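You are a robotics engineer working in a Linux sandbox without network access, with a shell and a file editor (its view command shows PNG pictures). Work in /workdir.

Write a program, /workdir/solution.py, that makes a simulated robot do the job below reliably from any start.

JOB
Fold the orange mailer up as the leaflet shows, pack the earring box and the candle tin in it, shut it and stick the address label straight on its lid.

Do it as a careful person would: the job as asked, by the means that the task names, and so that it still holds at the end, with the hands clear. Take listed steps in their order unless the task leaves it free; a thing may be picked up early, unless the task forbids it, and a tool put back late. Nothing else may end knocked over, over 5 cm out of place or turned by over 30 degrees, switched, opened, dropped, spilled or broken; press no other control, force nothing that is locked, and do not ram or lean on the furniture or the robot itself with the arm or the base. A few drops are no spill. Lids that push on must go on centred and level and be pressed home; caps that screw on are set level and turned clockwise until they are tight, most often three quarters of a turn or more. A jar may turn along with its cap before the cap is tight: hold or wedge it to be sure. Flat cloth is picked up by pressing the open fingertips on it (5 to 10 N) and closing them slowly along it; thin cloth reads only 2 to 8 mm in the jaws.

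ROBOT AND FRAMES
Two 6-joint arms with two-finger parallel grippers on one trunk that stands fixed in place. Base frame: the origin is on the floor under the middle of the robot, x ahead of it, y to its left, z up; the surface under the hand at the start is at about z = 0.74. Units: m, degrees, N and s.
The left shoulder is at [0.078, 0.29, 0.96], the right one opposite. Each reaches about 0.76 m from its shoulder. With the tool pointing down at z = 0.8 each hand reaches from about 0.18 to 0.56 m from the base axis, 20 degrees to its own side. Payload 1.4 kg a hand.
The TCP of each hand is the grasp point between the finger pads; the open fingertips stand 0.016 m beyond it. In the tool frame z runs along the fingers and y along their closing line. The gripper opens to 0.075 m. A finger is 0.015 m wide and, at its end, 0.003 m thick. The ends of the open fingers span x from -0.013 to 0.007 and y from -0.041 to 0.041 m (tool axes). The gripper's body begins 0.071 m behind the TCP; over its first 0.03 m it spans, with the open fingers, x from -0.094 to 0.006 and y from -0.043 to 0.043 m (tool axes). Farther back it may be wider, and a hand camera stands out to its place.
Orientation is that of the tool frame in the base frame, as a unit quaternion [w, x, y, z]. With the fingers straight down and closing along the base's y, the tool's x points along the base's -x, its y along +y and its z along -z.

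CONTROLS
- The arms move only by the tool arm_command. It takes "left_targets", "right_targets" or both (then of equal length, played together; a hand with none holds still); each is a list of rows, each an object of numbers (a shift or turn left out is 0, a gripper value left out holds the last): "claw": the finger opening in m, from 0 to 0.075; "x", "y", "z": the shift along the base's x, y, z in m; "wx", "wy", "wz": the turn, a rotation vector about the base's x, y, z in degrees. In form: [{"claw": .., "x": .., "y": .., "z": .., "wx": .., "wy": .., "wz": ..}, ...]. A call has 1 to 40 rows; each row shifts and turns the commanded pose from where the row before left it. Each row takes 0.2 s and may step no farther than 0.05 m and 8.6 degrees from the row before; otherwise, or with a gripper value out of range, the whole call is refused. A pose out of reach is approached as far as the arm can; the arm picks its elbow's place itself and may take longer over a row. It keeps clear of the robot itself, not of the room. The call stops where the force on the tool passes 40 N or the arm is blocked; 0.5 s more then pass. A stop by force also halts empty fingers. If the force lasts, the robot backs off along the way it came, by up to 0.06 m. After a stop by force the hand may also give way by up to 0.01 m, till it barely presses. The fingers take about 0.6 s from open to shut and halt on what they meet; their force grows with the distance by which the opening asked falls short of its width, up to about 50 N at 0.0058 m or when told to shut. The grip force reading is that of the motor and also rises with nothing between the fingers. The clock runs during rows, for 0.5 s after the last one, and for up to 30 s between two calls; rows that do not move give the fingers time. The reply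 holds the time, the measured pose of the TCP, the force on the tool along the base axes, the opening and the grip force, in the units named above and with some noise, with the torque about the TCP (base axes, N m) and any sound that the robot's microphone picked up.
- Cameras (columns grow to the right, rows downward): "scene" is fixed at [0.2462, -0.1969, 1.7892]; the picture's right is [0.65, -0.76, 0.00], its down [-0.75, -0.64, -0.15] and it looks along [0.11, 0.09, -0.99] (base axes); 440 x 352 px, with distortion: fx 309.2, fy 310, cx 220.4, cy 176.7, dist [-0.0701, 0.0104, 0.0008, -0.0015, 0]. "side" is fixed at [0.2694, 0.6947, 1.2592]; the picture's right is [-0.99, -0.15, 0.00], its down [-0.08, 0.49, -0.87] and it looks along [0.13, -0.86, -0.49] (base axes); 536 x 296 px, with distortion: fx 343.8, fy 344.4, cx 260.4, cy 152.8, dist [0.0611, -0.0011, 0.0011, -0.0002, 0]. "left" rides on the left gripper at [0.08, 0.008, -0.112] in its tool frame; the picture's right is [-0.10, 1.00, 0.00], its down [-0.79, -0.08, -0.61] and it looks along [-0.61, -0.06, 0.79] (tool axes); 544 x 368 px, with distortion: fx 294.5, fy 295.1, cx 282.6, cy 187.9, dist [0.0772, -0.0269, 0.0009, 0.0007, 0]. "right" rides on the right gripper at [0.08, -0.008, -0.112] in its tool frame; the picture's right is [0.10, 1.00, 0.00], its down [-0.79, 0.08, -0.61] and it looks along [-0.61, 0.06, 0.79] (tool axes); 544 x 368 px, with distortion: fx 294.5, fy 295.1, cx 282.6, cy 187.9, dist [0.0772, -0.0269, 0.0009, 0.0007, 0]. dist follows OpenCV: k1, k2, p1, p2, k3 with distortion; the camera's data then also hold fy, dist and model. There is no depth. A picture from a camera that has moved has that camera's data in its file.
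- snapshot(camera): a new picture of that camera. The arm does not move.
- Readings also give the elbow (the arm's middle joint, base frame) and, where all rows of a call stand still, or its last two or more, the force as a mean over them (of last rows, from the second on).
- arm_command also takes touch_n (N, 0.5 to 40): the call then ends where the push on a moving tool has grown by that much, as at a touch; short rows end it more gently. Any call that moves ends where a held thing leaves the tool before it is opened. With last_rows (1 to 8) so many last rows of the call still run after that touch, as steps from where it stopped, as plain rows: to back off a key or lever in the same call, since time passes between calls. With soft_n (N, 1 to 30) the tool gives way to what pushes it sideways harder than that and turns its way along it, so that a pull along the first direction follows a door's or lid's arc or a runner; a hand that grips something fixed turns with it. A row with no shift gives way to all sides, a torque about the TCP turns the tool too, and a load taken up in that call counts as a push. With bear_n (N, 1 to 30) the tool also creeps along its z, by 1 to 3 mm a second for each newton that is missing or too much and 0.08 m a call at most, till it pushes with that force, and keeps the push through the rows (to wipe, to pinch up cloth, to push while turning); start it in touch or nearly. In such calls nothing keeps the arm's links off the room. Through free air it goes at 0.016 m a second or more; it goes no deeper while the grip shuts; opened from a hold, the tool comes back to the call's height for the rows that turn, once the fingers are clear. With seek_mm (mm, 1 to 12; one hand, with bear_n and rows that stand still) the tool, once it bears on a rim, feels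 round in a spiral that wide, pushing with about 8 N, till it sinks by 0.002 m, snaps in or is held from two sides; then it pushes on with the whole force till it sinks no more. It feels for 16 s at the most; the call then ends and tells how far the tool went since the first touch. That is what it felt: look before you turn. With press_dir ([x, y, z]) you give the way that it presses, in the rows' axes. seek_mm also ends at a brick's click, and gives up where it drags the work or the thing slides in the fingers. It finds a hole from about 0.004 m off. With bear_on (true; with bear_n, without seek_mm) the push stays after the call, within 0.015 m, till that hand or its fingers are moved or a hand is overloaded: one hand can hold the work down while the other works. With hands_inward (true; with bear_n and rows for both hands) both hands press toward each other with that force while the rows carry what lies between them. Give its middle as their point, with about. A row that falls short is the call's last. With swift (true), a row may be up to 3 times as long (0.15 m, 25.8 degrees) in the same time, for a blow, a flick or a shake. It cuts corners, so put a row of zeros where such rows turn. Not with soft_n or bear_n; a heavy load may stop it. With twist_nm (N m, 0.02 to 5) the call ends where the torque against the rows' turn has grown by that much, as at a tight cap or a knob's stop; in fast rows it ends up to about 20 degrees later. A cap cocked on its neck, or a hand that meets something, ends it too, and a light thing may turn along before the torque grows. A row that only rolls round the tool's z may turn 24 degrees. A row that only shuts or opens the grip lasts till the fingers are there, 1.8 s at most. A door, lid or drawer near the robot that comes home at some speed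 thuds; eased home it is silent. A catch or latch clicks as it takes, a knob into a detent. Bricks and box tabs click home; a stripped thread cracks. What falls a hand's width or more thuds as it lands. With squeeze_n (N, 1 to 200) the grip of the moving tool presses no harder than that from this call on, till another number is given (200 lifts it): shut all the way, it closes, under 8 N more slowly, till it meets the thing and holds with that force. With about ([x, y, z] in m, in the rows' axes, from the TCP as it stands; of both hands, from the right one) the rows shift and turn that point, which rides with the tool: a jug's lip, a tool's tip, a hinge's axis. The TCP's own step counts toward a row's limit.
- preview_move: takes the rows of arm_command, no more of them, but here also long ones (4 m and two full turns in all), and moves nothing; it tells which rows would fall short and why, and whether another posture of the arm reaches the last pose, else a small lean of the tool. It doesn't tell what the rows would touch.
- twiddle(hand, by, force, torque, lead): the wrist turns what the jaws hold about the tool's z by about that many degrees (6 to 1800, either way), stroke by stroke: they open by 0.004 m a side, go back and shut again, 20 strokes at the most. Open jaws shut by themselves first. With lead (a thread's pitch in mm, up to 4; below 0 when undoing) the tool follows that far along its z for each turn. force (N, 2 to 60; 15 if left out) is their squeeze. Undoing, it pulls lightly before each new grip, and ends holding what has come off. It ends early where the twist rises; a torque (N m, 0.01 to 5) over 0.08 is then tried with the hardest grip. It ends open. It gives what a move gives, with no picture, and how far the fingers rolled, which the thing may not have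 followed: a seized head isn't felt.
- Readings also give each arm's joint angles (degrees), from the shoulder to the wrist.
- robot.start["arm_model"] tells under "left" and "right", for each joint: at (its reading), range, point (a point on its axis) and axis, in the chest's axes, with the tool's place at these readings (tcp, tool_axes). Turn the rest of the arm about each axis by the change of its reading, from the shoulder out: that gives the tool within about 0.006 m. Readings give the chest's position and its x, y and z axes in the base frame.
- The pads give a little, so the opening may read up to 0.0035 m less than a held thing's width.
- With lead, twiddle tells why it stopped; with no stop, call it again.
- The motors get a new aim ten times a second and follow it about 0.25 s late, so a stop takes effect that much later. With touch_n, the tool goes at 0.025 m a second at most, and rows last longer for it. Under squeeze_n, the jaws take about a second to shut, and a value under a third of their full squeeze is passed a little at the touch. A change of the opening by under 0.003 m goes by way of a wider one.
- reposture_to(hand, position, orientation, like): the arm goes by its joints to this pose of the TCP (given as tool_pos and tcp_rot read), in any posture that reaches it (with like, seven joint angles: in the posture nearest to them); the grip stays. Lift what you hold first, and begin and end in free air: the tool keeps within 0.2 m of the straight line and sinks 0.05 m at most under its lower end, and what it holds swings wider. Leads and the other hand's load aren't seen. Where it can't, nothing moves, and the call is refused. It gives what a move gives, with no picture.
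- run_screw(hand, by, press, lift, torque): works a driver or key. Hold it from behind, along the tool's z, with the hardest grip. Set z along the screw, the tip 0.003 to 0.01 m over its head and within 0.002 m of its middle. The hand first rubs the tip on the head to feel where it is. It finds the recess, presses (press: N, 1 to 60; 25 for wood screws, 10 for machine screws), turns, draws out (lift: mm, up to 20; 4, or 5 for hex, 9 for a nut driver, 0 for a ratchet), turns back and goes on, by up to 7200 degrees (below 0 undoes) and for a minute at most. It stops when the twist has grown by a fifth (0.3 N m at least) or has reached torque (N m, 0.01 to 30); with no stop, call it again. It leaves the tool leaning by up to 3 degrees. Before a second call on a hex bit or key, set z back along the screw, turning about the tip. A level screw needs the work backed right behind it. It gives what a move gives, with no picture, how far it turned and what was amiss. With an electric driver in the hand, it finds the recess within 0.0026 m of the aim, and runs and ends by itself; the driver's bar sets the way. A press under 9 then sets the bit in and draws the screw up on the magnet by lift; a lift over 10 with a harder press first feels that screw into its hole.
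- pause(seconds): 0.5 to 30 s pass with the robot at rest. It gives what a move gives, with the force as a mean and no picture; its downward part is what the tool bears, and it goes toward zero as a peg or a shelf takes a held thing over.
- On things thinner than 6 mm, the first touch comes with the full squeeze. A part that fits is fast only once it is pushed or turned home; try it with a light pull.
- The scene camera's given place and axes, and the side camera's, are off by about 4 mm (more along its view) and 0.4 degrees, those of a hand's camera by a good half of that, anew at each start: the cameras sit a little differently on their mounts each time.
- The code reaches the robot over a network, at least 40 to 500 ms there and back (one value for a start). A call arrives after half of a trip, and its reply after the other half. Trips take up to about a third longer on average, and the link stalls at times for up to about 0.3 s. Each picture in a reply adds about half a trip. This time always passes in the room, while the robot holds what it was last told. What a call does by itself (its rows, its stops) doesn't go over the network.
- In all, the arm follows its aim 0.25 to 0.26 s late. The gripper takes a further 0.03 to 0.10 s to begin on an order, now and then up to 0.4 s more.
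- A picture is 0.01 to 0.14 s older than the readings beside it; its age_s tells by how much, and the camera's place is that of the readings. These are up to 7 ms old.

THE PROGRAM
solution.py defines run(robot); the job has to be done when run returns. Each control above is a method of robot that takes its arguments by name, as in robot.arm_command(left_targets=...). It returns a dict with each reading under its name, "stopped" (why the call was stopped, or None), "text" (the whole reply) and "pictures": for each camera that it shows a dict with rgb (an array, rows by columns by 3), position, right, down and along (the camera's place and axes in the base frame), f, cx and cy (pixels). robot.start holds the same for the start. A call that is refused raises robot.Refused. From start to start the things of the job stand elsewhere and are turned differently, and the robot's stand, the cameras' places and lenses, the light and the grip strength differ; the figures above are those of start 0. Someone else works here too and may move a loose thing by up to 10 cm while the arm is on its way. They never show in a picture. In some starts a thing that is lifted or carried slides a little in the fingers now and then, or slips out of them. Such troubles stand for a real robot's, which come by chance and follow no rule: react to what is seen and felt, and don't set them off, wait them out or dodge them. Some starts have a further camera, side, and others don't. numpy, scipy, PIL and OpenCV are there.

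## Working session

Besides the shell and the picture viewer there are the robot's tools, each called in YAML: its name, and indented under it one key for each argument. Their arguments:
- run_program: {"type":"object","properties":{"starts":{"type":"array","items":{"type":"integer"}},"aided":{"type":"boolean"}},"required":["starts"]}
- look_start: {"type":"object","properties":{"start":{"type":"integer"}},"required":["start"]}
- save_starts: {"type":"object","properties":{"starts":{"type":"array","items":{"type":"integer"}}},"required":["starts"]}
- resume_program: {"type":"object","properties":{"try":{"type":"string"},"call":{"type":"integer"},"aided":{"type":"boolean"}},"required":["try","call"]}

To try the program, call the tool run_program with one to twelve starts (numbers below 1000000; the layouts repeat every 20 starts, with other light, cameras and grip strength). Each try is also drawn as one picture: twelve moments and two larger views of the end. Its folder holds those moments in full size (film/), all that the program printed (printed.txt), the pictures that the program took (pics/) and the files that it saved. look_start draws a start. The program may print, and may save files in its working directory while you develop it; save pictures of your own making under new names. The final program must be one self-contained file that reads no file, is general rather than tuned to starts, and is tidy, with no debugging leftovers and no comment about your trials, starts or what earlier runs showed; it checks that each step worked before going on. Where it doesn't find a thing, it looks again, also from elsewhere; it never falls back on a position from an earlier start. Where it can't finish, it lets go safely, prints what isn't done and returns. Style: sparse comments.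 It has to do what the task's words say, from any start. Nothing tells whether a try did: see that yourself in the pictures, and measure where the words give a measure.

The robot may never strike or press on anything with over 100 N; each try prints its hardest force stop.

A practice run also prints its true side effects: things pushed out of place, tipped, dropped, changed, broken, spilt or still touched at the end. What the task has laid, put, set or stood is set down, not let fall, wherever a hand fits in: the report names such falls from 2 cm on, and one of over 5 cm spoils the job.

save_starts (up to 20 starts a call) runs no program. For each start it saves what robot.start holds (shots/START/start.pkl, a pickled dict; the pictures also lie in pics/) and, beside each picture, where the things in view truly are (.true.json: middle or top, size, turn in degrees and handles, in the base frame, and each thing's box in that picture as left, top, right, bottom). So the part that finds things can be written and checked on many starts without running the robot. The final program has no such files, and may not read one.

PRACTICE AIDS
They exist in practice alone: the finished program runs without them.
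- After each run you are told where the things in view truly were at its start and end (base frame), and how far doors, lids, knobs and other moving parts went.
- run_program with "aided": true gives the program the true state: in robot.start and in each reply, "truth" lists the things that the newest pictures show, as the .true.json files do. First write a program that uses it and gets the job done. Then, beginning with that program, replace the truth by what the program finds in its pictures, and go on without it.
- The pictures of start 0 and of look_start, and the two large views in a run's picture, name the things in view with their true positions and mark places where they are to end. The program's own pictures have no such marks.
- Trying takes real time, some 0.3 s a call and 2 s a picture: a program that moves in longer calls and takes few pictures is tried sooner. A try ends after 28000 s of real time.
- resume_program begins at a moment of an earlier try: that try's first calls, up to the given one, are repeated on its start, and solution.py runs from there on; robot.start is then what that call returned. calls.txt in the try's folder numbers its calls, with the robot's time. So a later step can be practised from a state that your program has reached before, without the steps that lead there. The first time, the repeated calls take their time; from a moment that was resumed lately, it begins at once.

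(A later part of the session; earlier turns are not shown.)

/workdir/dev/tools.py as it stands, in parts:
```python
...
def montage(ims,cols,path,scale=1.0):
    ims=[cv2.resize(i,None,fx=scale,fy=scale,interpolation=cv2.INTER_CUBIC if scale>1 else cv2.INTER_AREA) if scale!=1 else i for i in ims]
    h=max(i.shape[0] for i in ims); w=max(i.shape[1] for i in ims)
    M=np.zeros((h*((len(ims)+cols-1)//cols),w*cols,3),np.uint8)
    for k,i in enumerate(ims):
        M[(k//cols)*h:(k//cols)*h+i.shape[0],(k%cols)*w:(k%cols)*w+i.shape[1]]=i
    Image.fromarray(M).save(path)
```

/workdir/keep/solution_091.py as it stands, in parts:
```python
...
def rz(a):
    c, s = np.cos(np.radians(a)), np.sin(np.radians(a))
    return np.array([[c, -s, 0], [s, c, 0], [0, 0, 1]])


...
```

```bash
cd /workdir && cat runs/091_start10*/printed.txt | sort | uniq -c; ls runs/091_start1026/film | tail -4; python - <<'E'
import sys; sys.path[:0]=['dev']
from rp import *
D={1020:((383,21,-50),(397,15,-49)),1021:((447,42,-80),(455,32,-80)),1022:((405,24,-60),(410,10,-60)),1023:((388,-82,-60),(401,-92,-60)),1024:((417,23,-80),(426,10,-80)),1025:((423,21,-71),(434,9,-71)),1026:((406,18,-60),(417,7,-58)),1027:((402,16,-70),(411,8,-70)),1028:((448,60,-86),(454,48,-86)),1029:((442,50,-78),(450,41,-77))}
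ims=[]
for n,(m,l) in D.items():
    print(n,(np.r_[np.subtract(l,m)[:2],0]@rz(m[2]))[:2],l[2]-m[2])
    f=sorted(glob.glob(f'runs/091_start{n}/pics/*_left.png'),key=lambda f:int(f.split('/')[-1].split('_')[0]))[-1]
    ims.append(cv2.resize(cv2.cvtColor(cv2.imread(f),cv2.COLOR_BGR2RGB),None,fx=.7,fy=.7,interpolation=cv2.INTER_AREA))
tools.montage(ims,4,'v/a.png')
E
```

```text
     10 Done.
08_936s.png
09_1014s.png
10_1059s.png
11_1100s.png
1020 [13.6  6.9] 1
1021 [11.2  6.1] 0
1022 [14.6 -2.7] 0
1023 [15.2  6.3] 0
1024 [14.4  6.6] 0
1025 [14.9  6.5] 0
1026 [15.  4.] 2
1027 [10.6  5.7] 0
1028 [12.4  5.1] 0
1029 [10.5  6. ] 1
```

View /workdir/v/a.png

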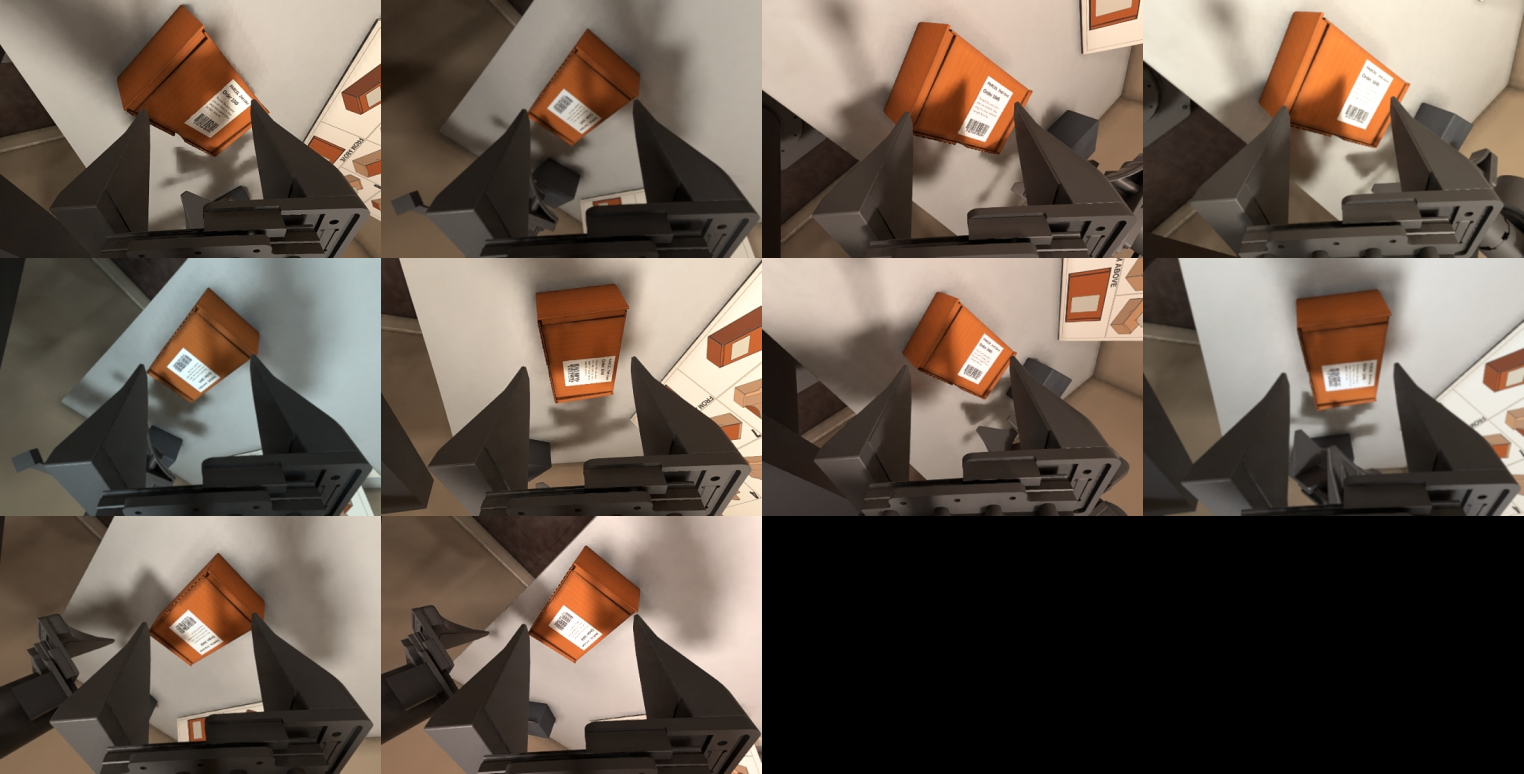

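View /workdir/runs/091_start1026/film.png

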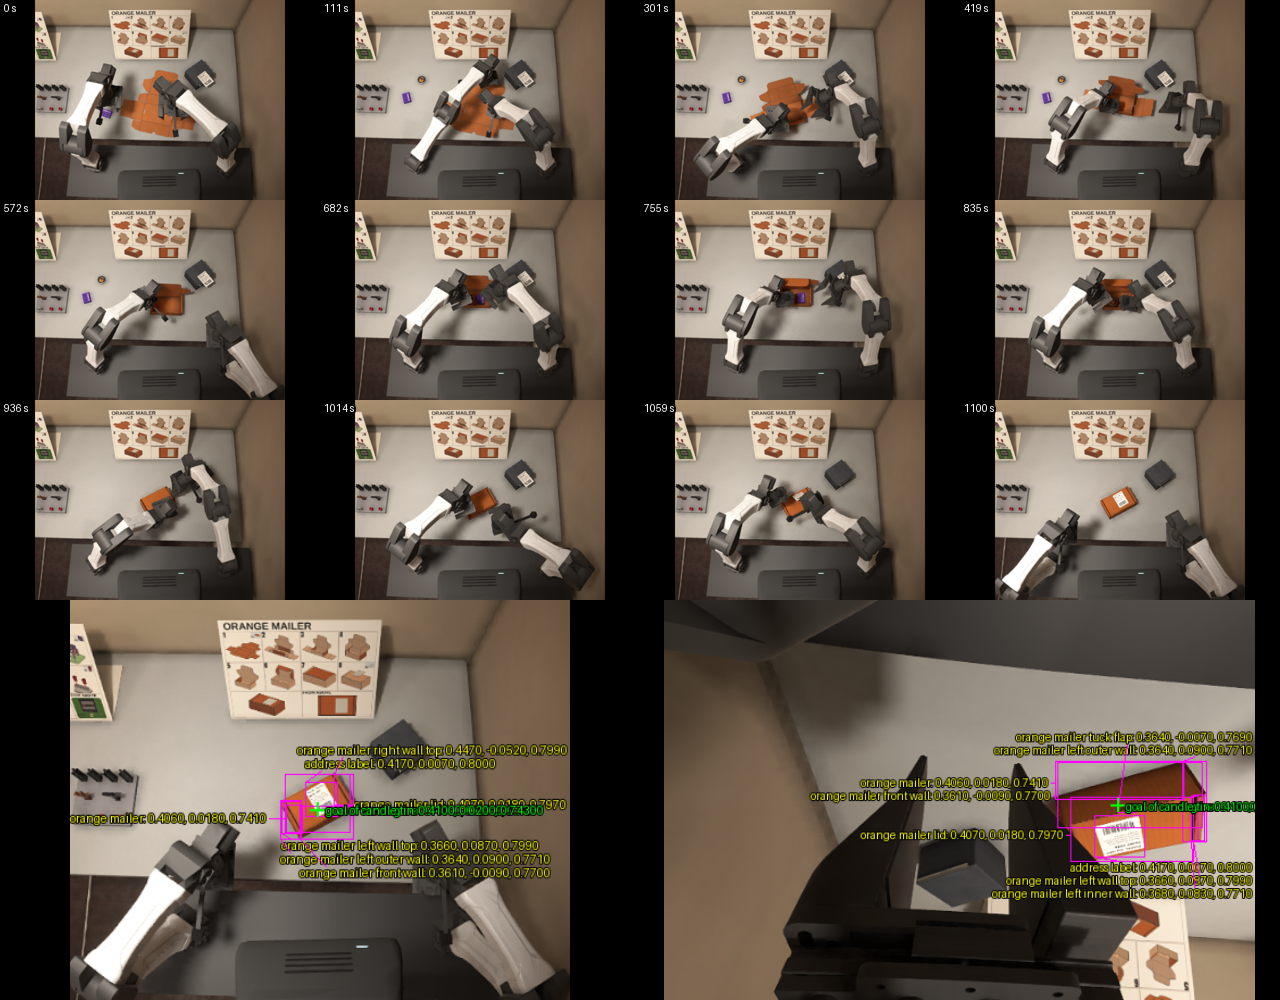

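```bash
cd /workdir && cmp solution.py keep/solution_091.py && echo same && wc -l solution.py && grep -n "open(\|pickle\|imwrite\|truth\|np.save\|np.load" solution.py | head; ls
```

```text
same
2392 solution.py
dev
keep
pics
runs
shots
solution.py
src
start0
v
```

```bash
cd /workdir && grep -n "#" solution.py | head -80; echo; grep -n "print(" solution.py
```

```text
29:# ---------------------------------------------------------------- geometry
88:# ---------------------------------------------------------------- arms
398:                # a stop takes the push off an idle hand too
420:            # a row that falls only a little short is passed over
493:                # a joint that has overshot goes back and comes again from the same side
503:# ---------------------------------------------------------------- the mailer (x right, y toward the lid)
562:# ---------------------------------------------------------------- pictures
613:# ---------------------------------------------------------------- fitting the mailer to pictures
732:    # against the table the blue channel places the outline without the bias of a colour ratio
792:# ---------------------------------------------------------------- calibration
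834:# ---------------------------------------------------------------- the table and the things on it
946:        # a bright orange picture on a dark disc with a paler rim
1034:# ---------------------------------------------------------------- moving and looking round the mailer
1061:    # ------------------------------------------------ moves
1144:                    # the label would cling to an opened finger, so it is kept
1176:    # ------------------------------------------------ pictures
1298:            # a mailer that the fixed camera finds nowhere lies hidden under the hands
1302:        # an alarm that a closer look has proved false is not raised again
1308:    # ------------------------------------------------ survey
1382:# ---------------------------------------------------------------- making room for a step
1437:            # the robot guards itself by its commanded postures
1505:    # ------------------------------------------------ moving the mailer
1593:    # ------------------------------------------------ moving the goods
1644:            # where a new search has found it again, the search is trusted
1721:# ---------------------------------------------------------------- the job
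1736:    # ------------------------------------------------ back and front walls
1757:            # the fingertip carries the edge up by friction, far enough to leave a gap under it
1809:    # ------------------------------------------------ ears and side walls
1904:        # the gripper's body presses the wall's top while the jaws bring the tab over its slot
1938:    # ------------------------------------------------ goods
1999:    # ------------------------------------------------ lid
2035:            # a flap that is bent too far would not bind on the front wall
2067:            # one wing has to lean in far enough to prop the tuck flap while the lid is shut
2136:                # the label may lie across the card in this view
2144:    # ------------------------------------------------ label
2232:        # the lower finger rises as soon as it is out from under the label, or it would hook the front wall
2251:                    # not in the hand: it lies on a lid that has risen, or still on the printer
2274:    # ------------------------------------------------ order of work

1134:        print(trouble)
1158:                print(further)
2387:        print('Done.')
2390:        print('Not done:', ', '.join(name for name, _ in chores))
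```

run_program:
  starts: [1030,1031,1032,1033,1034,1035,1036,1037,1038,1039]

```text
start 1030: the program ran to its end; ended at 1250 s after 604 calls; force stops 0; side effects: none; picture: runs/092_start1030/film.png
truly, at the start (base frame, m): orange mailer middle [0.466, 0.025, 0.741], turned 129.0 degrees; earring box middle [0.421, 0.339, 0.748], turned -159.0 degrees; orange mailer inside top [0.463, 0.023, 0.743], turned 129.0 degrees; candle tin middle [0.525, 0.221, 0.748], turned -77.0 degrees; address label middle [0.562, -0.357, 0.815], turned -62.0 degrees; orange mailer right lid wing middle [0.284, -0.004, 0.741], turned to 0.0 degrees (shut 90.0, open 0.0); orange mailer tuck flap middle [0.285, -0.124, 0.741], turned to -0.0 degrees (shut 90.0, open 0.0); orange mailer lid middle [0.343, -0.076, 0.741], turned to -0.0 degrees (shut 90.0, open 0.0); orange mailer right back ear middle [0.34, 0.054, 0.741], turned to 0.0 degrees (shut 90.0, open 0.0); orange mailer back wall middle [0.404, -0.026, 0.741], turned to -0.0 degrees (shut 90.0, open 0.0); orange mailer left lid wing middle [0.402, -0.148, 0.741], turned to 0.0 degrees (shut 90.0, open 0.0); orange mailer left back ear middle [0.47, -0.104, 0.741], turned to 0.0 degrees (shut 90.0, open 0.0); orange mailer right inner wall middle [0.354, 0.161, 0.741], turned to -0.0 degrees (shut 90.0, open 0.0); orange mailer right outer wall middle [0.395, 0.112, 0.741], turned to -0.0 degrees (shut 90.0, open 0.0); orange mailer right wall top middle [0.374, 0.137, 0.741], turned to -0.0 degrees (shut 90.0, open 0.0); orange mailer left outer wall middle [0.538, -0.062, 0.741], turned to -0.0 degrees (shut 90.0, open 0.0)
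truly, at the end (base frame, m): orange mailer middle [0.383, 0.02, 0.741], turned -50.0 degrees; earring box middle [0.402, -0.006, 0.751], turned -140.0 degrees; orange mailer inside top [0.386, 0.022, 0.743], turned -50.0 degrees; candle tin middle [0.36, 0.038, 0.751], turned -27.0 degrees; address label middle [0.393, 0.01, 0.799], turned -50.0 degrees; orange mailer left wall top middle [0.331, 0.081, 0.799], turned to 91.8 degrees (shut 90.0, open 0.0); orange mailer left outer wall middle [0.329, 0.084, 0.771], turned to 89.5 degrees (shut 90.0, open 0.0); orange mailer left front ear middle [0.309, 0.063, 0.77], turned to 89.4 degrees (shut 90.0, open 0.0); orange mailer left inner wall middle [0.334, 0.079, 0.771], turned to 87.5 degrees (shut 90.0, open 0.0); orange mailer left lid wing middle [0.339, 0.074, 0.776], turned to 96.1 degrees (shut 90.0, open 0.0); orange mailer left back ear middle [0.353, 0.099, 0.769], turned to 89.5 degrees (shut 90.0, open 0.0); orange mailer lid middle [0.383, 0.02, 0.797], turned to 91.3 degrees (shut 90.0, open 0.0); orange mailer front wall middle [0.342, -0.014, 0.77], turned to 88.9 degrees (shut 90.0, open 0.0); orange mailer tuck flap middle [0.345, -0.012, 0.769], turned to 88.2 degrees (shut 90.0, open 0.0); orange mailer right front ear middle [0.411, -0.061, 0.77], turned to 89.4 degrees (shut 90.0, open 0.0); orange mailer back wall middle [0.422, 0.052, 0.771], turned to 91.3 degrees (shut 90.0, open 0.0)
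truly, parts that move: orange mailer right lid wing turns from 90 (shut) to 0 (open) degrees: 0 at the start, 0 to 172 on the way, 103.1 at the end; orange mailer tuck flap turns from 90 (shut) to 0 (open) degrees: -0 at the start, -0.1 to 124.4 on the way, 88.2 at the end; orange mailer lid turns from 90 (shut) to 0 (open) degrees: -0 at the start, -10.6 to 93.9 on the way, 91.3 at the end; orange mailer right back ear turns from 90 (shut) to 0 (open) degrees: 0 at the start, -0.7 to 153.3 on the way, 89.5 at the end; orange mailer back wall turns from 90 (shut) to 0 (open) degrees: -0 at the start, -0 to 138.5 on the way, 91.3 at the end; orange mailer left lid wing turns from 90 (shut) to 0 (open) degrees: 0 at the start, -1.5 to 161.4 on the way, 96.1 at the end; orange mailer left back ear turns from 90 (shut) to 0 (open) degrees: 0 at the start, -5 to 155.3 on the way, 89.5 at the end; orange mailer right inner wall turns from 90 (shut) to 0 (open) degrees: -0 at the start, -0.5 to 109.6 on the way, 87.5 at the end
Done.

start 1031: the program ran to its end; ended at 1142 s after 669 calls; force stops 0; side effects: none; picture: runs/092_start1031/film.png
truly, at the start (base frame, m): orange mailer middle [0.372, 0.114, 0.741], turned -136.0 degrees; earring box middle [0.343, 0.383, 0.748], turned 75.0 degrees; orange mailer inside top [0.375, 0.111, 0.743], turned -136.0 degrees; candle tin middle [0.485, 0.355, 0.748], turned 147.0 degrees; address label middle [0.455, -0.201, 0.815], turned -94.0 degrees; orange mailer right inner wall middle [0.244, -0.008, 0.741], turned to -0.0 degrees (shut 90.0, open 0.0); orange mailer right wall top middle [0.267, 0.014, 0.741], turned to -0.0 degrees (shut 90.0, open 0.0); orange mailer right outer wall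 middle [0.291, 0.036, 0.741], turned to -0.0 degrees (shut 90.0, open 0.0); orange mailer right back ear middle [0.353, -0.014, 0.741], turned to 0.0 degrees (shut 90.0, open 0.0); orange mailer left front ear middle [0.392, 0.242, 0.741], turned to -0.0 degrees (shut 90.0, open 0.0); orange mailer front wall middle [0.317, 0.172, 0.741], turned to 0.0 degrees (shut 90.0, open 0.0); orange mailer right lid wing middle [0.415, -0.066, 0.741], turned to 0.0 degrees (shut 90.0, open 0.0); orange mailer right front ear middle [0.243, 0.1, 0.741], turned to -0.0 degrees (shut 90.0, open 0.0); orange mailer left outer wall middle [0.454, 0.192, 0.741], turned to -0.0 degrees (shut 90.0, open 0.0); orange mailer left wall top middle [0.477, 0.214, 0.741], turned to -0.0 degrees (shut 90.0, open 0.0); orange mailer left inner wall middle [0.5, 0.236, 0.741], turned to -0.0 degrees (shut 90.0, open 0.0)
truly, at the end (base frame, m): orange mailer middle [0.421, 0.028, 0.741], turned -70.0 degrees; earring box middle [0.428, -0.002, 0.751], turned 20.0 degrees; orange mailer inside top [0.424, 0.03, 0.743], turned -70.0 degrees; candle tin middle [0.408, 0.054, 0.751], turned 139.0 degrees; address label middle [0.428, 0.019, 0.799], turned -70.0 degrees; orange mailer left wall top middle [0.393, 0.103, 0.799], turned to 93.0 degrees (shut 90.0, open 0.0); orange mailer left front ear middle [0.365, 0.093, 0.77], turned to 89.4 degrees (shut 90.0, open 0.0); orange mailer left outer wall middle [0.392, 0.107, 0.771], turned to 89.5 degrees (shut 90.0, open 0.0); orange mailer left inner wall middle [0.394, 0.1, 0.771], turned to 86.3 degrees (shut 90.0, open 0.0); orange mailer left lid wing middle [0.397, 0.094, 0.776], turned to 96.9 degrees (shut 90.0, open 0.0); orange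 mailer left back ear middle [0.419, 0.113, 0.769], turned to 89.5 degrees (shut 90.0, open 0.0); orange mailer front wall middle [0.371, 0.01, 0.77], turned to 88.0 degrees (shut 90.0, open 0.0); orange mailer tuck flap middle [0.375, 0.011, 0.769], turned to 88.2 degrees (shut 90.0, open 0.0); orange mailer right front ear middle [0.42, -0.057, 0.77], turned to 89.4 degrees (shut 90.0, open 0.0); orange mailer lid middle [0.421, 0.028, 0.797], turned to 91.4 degrees (shut 90.0, open 0.0); orange mailer right wall top middle [0.448, -0.047, 0.799], turned to 93.0 degrees (shut 90.0, open 0.0)
truly, parts that move: orange mailer right inner wall turns from 90 (shut) to 0 (open) degrees: -0 at the start, -0 to 107.2 on the way, 86.3 at the end; orange mailer right wall top turns from 90 (shut) to 0 (open) degrees: -0 at the start, -0 to 94.3 on the way, 93 at the end; orange mailer right outer wall turns from 90 (shut) to 0 (open) degrees: -0 at the start, -0.4 to 90.4 on the way, 89.5 at the end; orange mailer right back ear turns from 90 (shut) to 0 (open) degrees: 0 at the start, -1 to 151.6 on the way, 89.5 at the end; orange mailer left front ear turns from 90 (shut) to 0 (open) degrees: -0 at the start, -0 to 161.6 on the way, 89.4 at the end; orange mailer front wall turns from 90 (shut) to 0 (open) degrees: 0 at the start, 0 to 105.2 on the way, 88 at the end; orange mailer right lid wing turns from 90 (shut) to 0 (open) degrees: 0 at the start, 0 to 172 on the way, 103.1 at the end; orange mailer right front ear turns from 90 (shut) to 0 (open) degrees: -0 at the start, -0 to 163.2 on the way, 89.4 at the end
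Done.

start 1032: the program ran to its end; ended at 1293 s after 732 calls; force stops 0; side effects: none; picture: runs/092_start1032/film.png
truly, at the start (base frame, m): orange mailer middle [0.407, -0.006, 0.741], turned -42.0 degrees; earring box middle [0.275, 0.22, 0.748], turned 23.0 degrees; orange mailer inside top [0.41, -0.003, 0.743], turned -42.0 degrees; candle tin middle [0.358, 0.33, 0.748], turned 79.0 degrees; address label middle [0.485, -0.417, 0.815], turned -69.0 degrees; orange mailer front wall middle [0.353, -0.066, 0.741], turned to 0.0 degrees (shut 90.0, open 0.0); orange mailer left front ear middle [0.278, 0.003, 0.741], turned to -0.0 degrees (shut 90.0, open 0.0); orange mailer right front ear middle [0.43, -0.133, 0.741], turned to -0.0 degrees (shut 90.0, open 0.0); orange mailer left inner wall middle [0.276, 0.112, 0.741], turned to -0.0 degrees (shut 90.0, open 0.0); orange mailer left outer wall middle [0.323, 0.069, 0.741], turned to -0.0 degrees (shut 90.0, open 0.0); orange mailer right outer wall middle [0.491, -0.081, 0.741], turned to -0.0 degrees (shut 90.0, open 0.0); orange mailer left wall top middle [0.299, 0.091, 0.741], turned to -0.0 degrees (shut 90.0, open 0.0); orange mailer left back ear middle [0.384, 0.121, 0.741], turned to 0.0 degrees (shut 90.0, open 0.0); orange mailer right wall top middle [0.515, -0.103, 0.741], turned to -0.0 degrees (shut 90.0, open 0.0); orange mailer back wall middle [0.461, 0.054, 0.741], turned to -0.0 degrees (shut 90.0, open 0.0); orange mailer left lid wing middle [0.445, 0.175, 0.741], turned to 0.0 degrees (shut 90.0, open 0.0)
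truly, at the end (base frame, m): orange mailer middle [0.415, -0.018, 0.741], turned -60.0 degrees; earring box middle [0.422, -0.045, 0.751], turned -149.0 degrees; orange mailer inside top [0.419, -0.016, 0.743], turned -60.0 degrees; candle tin middle [0.39, 0.002, 0.751], turned 121.0 degrees; address label middle [0.417, -0.024, 0.8], turned -61.0 degrees; orange mailer left wall top middle [0.375, 0.051, 0.799], turned to 93.0 degrees (shut 90.0, open 0.0); orange mailer left front ear middle [0.35, 0.036, 0.77], turned to 89.4 degrees (shut 90.0, open 0.0); orange mailer left outer wall middle [0.373, 0.054, 0.771], turned to 89.5 degrees (shut 90.0, open 0.0); orange mailer left inner wall middle [0.377, 0.048, 0.771], turned to 86.3 degrees (shut 90.0, open 0.0); orange mailer left lid wing middle [0.381, 0.043, 0.776], turned to 93.2 degrees (shut 90.0, open 0.0); orange mailer front wall middle [0.37, -0.044, 0.77], turned to 88.8 degrees (shut 90.0, open 0.0); orange mailer tuck flap middle [0.373, -0.043, 0.769], turned to 88.2 degrees (shut 90.0, open 0.0); orange mailer left back ear middle [0.4, 0.065, 0.769], turned to 89.5 degrees (shut 90.0, open 0.0); orange mailer right front ear middle [0.43, -0.103, 0.77], turned to 89.4 degrees (shut 90.0, open 0.0); chimney middle [0.359, 0.455, 0.76], turned -90.0 degrees; orange mailer right wall top middle [0.456, -0.088, 0.799], turned to 92.5 degrees (shut 90.0, open 0.0)
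truly, parts that move: orange mailer front wall turns from 90 (shut) to 0 (open) degrees: 0 at the start, 0 to 105.3 on the way, 88.8 at the end; orange mailer left front ear turns from 90 (shut) to 0 (open) degrees: -0 at the start, -0 to 162.9 on the way, 89.4 at the end; orange mailer right front ear turns from 90 (shut) to 0 (open) degrees: -0 at the start, -0 to 162.1 on the way, 89.4 at the end; orange mailer left inner wall turns from 90 (shut) to 0 (open) degrees: -0 at the start, -0 to 103.1 on the way, 86.3 at the end; orange mailer left outer wall turns from 90 (shut) to 0 (open) degrees: -0 at the start, -0.3 to 90.4 on the way, 89.5 at the end; orange mailer right outer wall turns from 90 (shut) to 0 (open) degrees: -0 at the start, -0.3 to 90.5 on the way, 89.5 at the end; orange mailer left wall top turns from 90 (shut) to 0 (open) degrees: -0 at the start, -0 to 98.4 on the way, 93 at the end; orange mailer left back ear turns from 90 (shut) to 0 (open) degrees: 0 at the start, -1.1 to 155.5 on the way, 89.5 at the end
a move was stopped: out of reach
Done.

start 1033: the program ran to its end; ended at 850 s after 487 calls; force stops 0; side effects: none; picture: runs/092_start1033/film.png
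truly, at the start (base frame, m): orange mailer middle [0.394, 0.019, 0.741], turned -64.0 degrees; earring box middle [0.353, 0.428, 0.748], turned -166.0 degrees; orange mailer inside top [0.398, 0.02, 0.743], turned -64.0 degrees; candle tin middle [0.437, 0.301, 0.748], turned -103.0 degrees; address label middle [0.59, -0.266, 0.815], turned -105.0 degrees; orange mailer right front ear middle [0.368, -0.108, 0.741], turned to -0.0 degrees (shut 90.0, open 0.0); orange mailer front wall middle [0.322, -0.016, 0.741], turned to 0.0 degrees (shut 90.0, open 0.0); orange mailer right outer wall middle [0.443, -0.083, 0.741], turned to -0.0 degrees (shut 90.0, open 0.0); orange mailer right wall top middle [0.457, -0.112, 0.741], turned to -0.0 degrees (shut 90.0, open 0.0); orange mailer right inner wall middle [0.471, -0.14, 0.741], turned to -0.0 degrees (shut 90.0, open 0.0); orange mailer left front ear middle [0.278, 0.076, 0.741], turned to -0.0 degrees (shut 90.0, open 0.0); orange mailer right back ear middle [0.51, -0.039, 0.741], turned to 0.0 degrees (shut 90.0, open 0.0); orange mailer left inner wall middle [0.317, 0.177, 0.741], turned to -0.0 degrees (shut 90.0, open 0.0); orange mailer left wall top middle [0.331, 0.149, 0.741], turned to -0.0 degrees (shut 90.0, open 0.0); orange mailer back wall middle [0.467, 0.054, 0.741], turned to -0.0 degrees (shut 90.0, open 0.0); orange mailer left outer wall middle [0.345, 0.12, 0.741], turned to -0.0 degrees (shut 90.0, open 0.0)
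truly, at the end (base frame, m): orange mailer middle [0.439, 0.026, 0.741], turned -89.0 degrees; earring box middle [0.435, 0.0, 0.751], turned -179.0 degrees; orange mailer inside top [0.443, 0.026, 0.743], turned -89.0 degrees; candle tin middle [0.433, 0.056, 0.751], turned -104.0 degrees; address label middle [0.59, -0.266, 0.815], turned -105.0 degrees; orange mailer left front ear middle [0.408, 0.106, 0.77], turned to 89.4 degrees (shut 90.0, open 0.0); orange mailer left wall top middle [0.438, 0.106, 0.799], turned to 94.6 degrees (shut 90.0, open 0.0); orange mailer left outer wall middle [0.438, 0.11, 0.771], turned to 89.5 degrees (shut 90.0, open 0.0); orange mailer left inner wall middle [0.438, 0.103, 0.771], turned to 84.7 degrees (shut 90.0, open 0.0); orange mailer right front ear middle [0.411, -0.055, 0.77], turned to 89.4 degrees (shut 90.0, open 0.0); orange mailer front wall middle [0.387, 0.025, 0.77], turned to 88.3 degrees (shut 90.0, open 0.0); orange mailer left lid wing middle [0.492, 0.12, 0.85], turned to -0.9 degrees (shut 90.0, open 0.0); orange mailer right wall top middle [0.441, -0.054, 0.799], turned to 93.6 degrees (shut 90.0, open 0.0); orange mailer tuck flap middle [0.476, 0.027, 0.917], turned to 45.6 degrees (shut 90.0, open 0.0); orange mailer right outer wall middle [0.441, -0.057, 0.771], turned to 89.5 degrees (shut 90.0, open 0.0); orange mailer left back ear middle [0.468, 0.107, 0.77], turned to 89.4 degrees (shut 90.0, open 0.0)
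truly, parts that move: orange mailer right front ear turns from 90 (shut) to 0 (open) degrees: -0 at the start, -0 to 162.5 on the way, 89.4 at the end; orange mailer front wall turns from 90 (shut) to 0 (open) degrees: 0 at the start, 0 to 106.3 on the way, 88.3 at the end; orange mailer right outer wall turns from 90 (shut) to 0 (open) degrees: -0 at the start, -0.2 to 90.5 on the way, 89.5 at the end; orange mailer right wall top turns from 90 (shut) to 0 (open) degrees: -0 at the start, -0 to 94.3 on the way, 93.6 at the end; orange mailer right inner wall turns from 90 (shut) to 0 (open) degrees: -0 at the start, -0 to 109.8 on the way, 85.7 at the end; orange mailer left front ear turns from 90 (shut) to 0 (open) degrees: -0 at the start, -0 to 163.3 on the way, 89.4 at the end; orange mailer right back ear turns from 90 (shut) to 0 (open) degrees: 0 at the start, -4.3 to 159.9 on the way, 89.4 at the end; orange mailer left inner wall turns from 90 (shut) to 0 (open) degrees: -0 at the start, -0 to 108.7 on the way, 84.7 at the end
the mailer has not taken the fold
Not done: the tuck flap, the right lid wing, the left lid wing, shutting the lid, pressing the lid home, the address label, keeping the lid shut, checking the label, clearing the hands

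start 1034: the program ran to its end; ended at 1052 s after 592 calls; force stops 0; side effects: none; picture: runs/092_start1034/film.png
truly, at the start (base frame, m): orange mailer middle [0.407, 0.051, 0.741], turned -81.0 degrees; earring box middle [0.326, 0.33, 0.748], turned -99.0 degrees; orange mailer inside top [0.411, 0.051, 0.743], turned -81.0 degrees; candle tin middle [0.434, 0.349, 0.748], turned 16.0 degrees; address label middle [0.583, -0.211, 0.815], turned -74.0 degrees; orange mailer right front ear middle [0.346, -0.063, 0.741], turned to -0.0 degrees (shut 90.0, open 0.0); orange mailer front wall middle [0.328, 0.038, 0.741], turned to 0.0 degrees (shut 90.0, open 0.0); orange mailer left inner wall middle [0.379, 0.225, 0.741], turned to -0.0 degrees (shut 90.0, open 0.0); orange mailer right outer wall middle [0.426, -0.06, 0.741], turned to -0.0 degrees (shut 90.0, open 0.0); orange mailer left wall top middle [0.384, 0.194, 0.741], turned to -0.0 degrees (shut 90.0, open 0.0); orange mailer left front ear middle [0.313, 0.139, 0.741], turned to -0.0 degrees (shut 90.0, open 0.0); orange mailer right wall top middle [0.431, -0.092, 0.741], turned to -0.0 degrees (shut 90.0, open 0.0); orange mailer left outer wall middle [0.389, 0.162, 0.741], turned to -0.0 degrees (shut 90.0, open 0.0); orange mailer right inner wall middle [0.436, -0.123, 0.741], turned to -0.0 degrees (shut 90.0, open 0.0); orange mailer left back ear middle [0.469, 0.165, 0.741], turned to 0.0 degrees (shut 90.0, open 0.0); orange mailer right back ear middle [0.502, -0.037, 0.741], turned to 0.0 degrees (shut 90.0, open 0.0)
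truly, at the end (base frame, m): orange mailer middle [0.4, 0.019, 0.741], turned -70.0 degrees; earring box middle [0.411, -0.01, 0.751], turned -161.0 degrees; orange mailer inside top [0.403, 0.02, 0.743], turned -70.0 degrees; candle tin middle [0.387, 0.044, 0.751], turned 22.0 degrees; address label middle [0.407, 0.005, 0.799], turned -71.0 degrees; orange mailer left wall top middle [0.373, 0.094, 0.799], turned to 91.6 degrees (shut 90.0, open 0.0); orange mailer left front ear middle [0.345, 0.084, 0.769], turned to 89.4 degrees (shut 90.0, open 0.0); orange mailer left outer wall middle [0.372, 0.097, 0.771], turned to 89.5 degrees (shut 90.0, open 0.0); orange mailer left inner wall middle [0.374, 0.091, 0.771], turned to 87.7 degrees (shut 90.0, open 0.0); orange mailer left lid wing middle [0.378, 0.084, 0.776], turned to 97.0 degrees (shut 90.0, open 0.0); orange mailer left back ear middle [0.4, 0.104, 0.769], turned to 89.4 degrees (shut 90.0, open 0.0); orange mailer right front ear middle [0.399, -0.067, 0.769], turned to 89.4 degrees (shut 90.0, open 0.0); orange mailer front wall middle [0.351, 0.001, 0.77], turned to 89.3 degrees (shut 90.0, open 0.0); orange mailer right wall top middle [0.427, -0.057, 0.799], turned to 91.6 degrees (shut 90.0, open 0.0); orange mailer tuck flap middle [0.354, 0.002, 0.769], turned to 87.7 degrees (shut 90.0, open 0.0); orange mailer lid middle [0.4, 0.019, 0.797], turned to 91.8 degrees (shut 90.0, open 0.0)
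truly, parts that move: orange mailer right front ear turns from 90 (shut) to 0 (open) degrees: -0 at the start, -0 to 162.6 on the way, 89.4 at the end; orange mailer front wall turns from 90 (shut) to 0 (open) degrees: 0 at the start, 0 to 105.4 on the way, 89.3 at the end; orange mailer left inner wall turns from 90 (shut) to 0 (open) degrees: -0 at the start, -0 to 108.6 on the way, 87.7 at the end; orange mailer right outer wall turns from 90 (shut) to 0 (open) degrees: -0 at the start, -0.3 to 90.5 on the way, 89.5 at the end; orange mailer left wall top turns from 90 (shut) to 0 (open) degrees: -0 at the start, -0 to 98.2 on the way, 91.6 at the end; orange mailer left front ear turns from 90 (shut) to 0 (open) degrees: -0 at the start, -0 to 163.2 on the way, 89.4 at the end; orange mailer right wall top turns from 90 (shut) to 0 (open) degrees: -0 at the start, -0 to 94.3 on the way, 91.6 at the end; orange mailer left outer wall turns from 90 (shut) to 0 (open) degrees: -0 at the start, -0.3 to 90.5 on the way, 89.5 at the end
Done.

start 1035: the program ran to its end; ended at 1140 s after 642 calls; force stops 0; side effects: none; picture: runs/092_start1035/film.png
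truly, at the start (base frame, m): orange mailer middle [0.467, 0.162, 0.741], turned 137.0 degrees; earring box middle [0.267, 0.236, 0.748], turned -10.0 degrees; orange mailer inside top [0.464, 0.159, 0.743], turned 137.0 degrees; candle tin middle [0.346, 0.429, 0.748], turned 27.0 degrees; address label middle [0.414, -0.314, 0.815], turned -91.0 degrees; orange mailer tuck flap middle [0.308, -0.011, 0.741], turned to -0.0 degrees (shut 90.0, open 0.0); orange mailer right inner wall middle [0.337, 0.281, 0.741], turned to -0.0 degrees (shut 90.0, open 0.0); orange mailer right wall top middle [0.36, 0.26, 0.741], turned to -0.0 degrees (shut 90.0, open 0.0); orange mailer lid middle [0.359, 0.044, 0.741], turned to -0.0 degrees (shut 90.0, open 0.0); orange mailer right outer wall middle [0.384, 0.238, 0.741], turned to -0.0 degrees (shut 90.0, open 0.0); orange mailer right back ear middle [0.338, 0.173, 0.741], turned to 0.0 degrees (shut 90.0, open 0.0); orange mailer right lid wing middle [0.29, 0.107, 0.741], turned to 0.0 degrees (shut 90.0, open 0.0); orange mailer left lid wing middle [0.427, -0.019, 0.741], turned to 0.0 degrees (shut 90.0, open 0.0); orange mailer right front ear middle [0.445, 0.289, 0.741], turned to -0.0 degrees (shut 90.0, open 0.0); orange mailer back wall middle [0.412, 0.102, 0.741], turned to -0.0 degrees (shut 90.0, open 0.0); orange mailer left back ear middle [0.489, 0.034, 0.741], turned to 0.0 degrees (shut 90.0, open 0.0)
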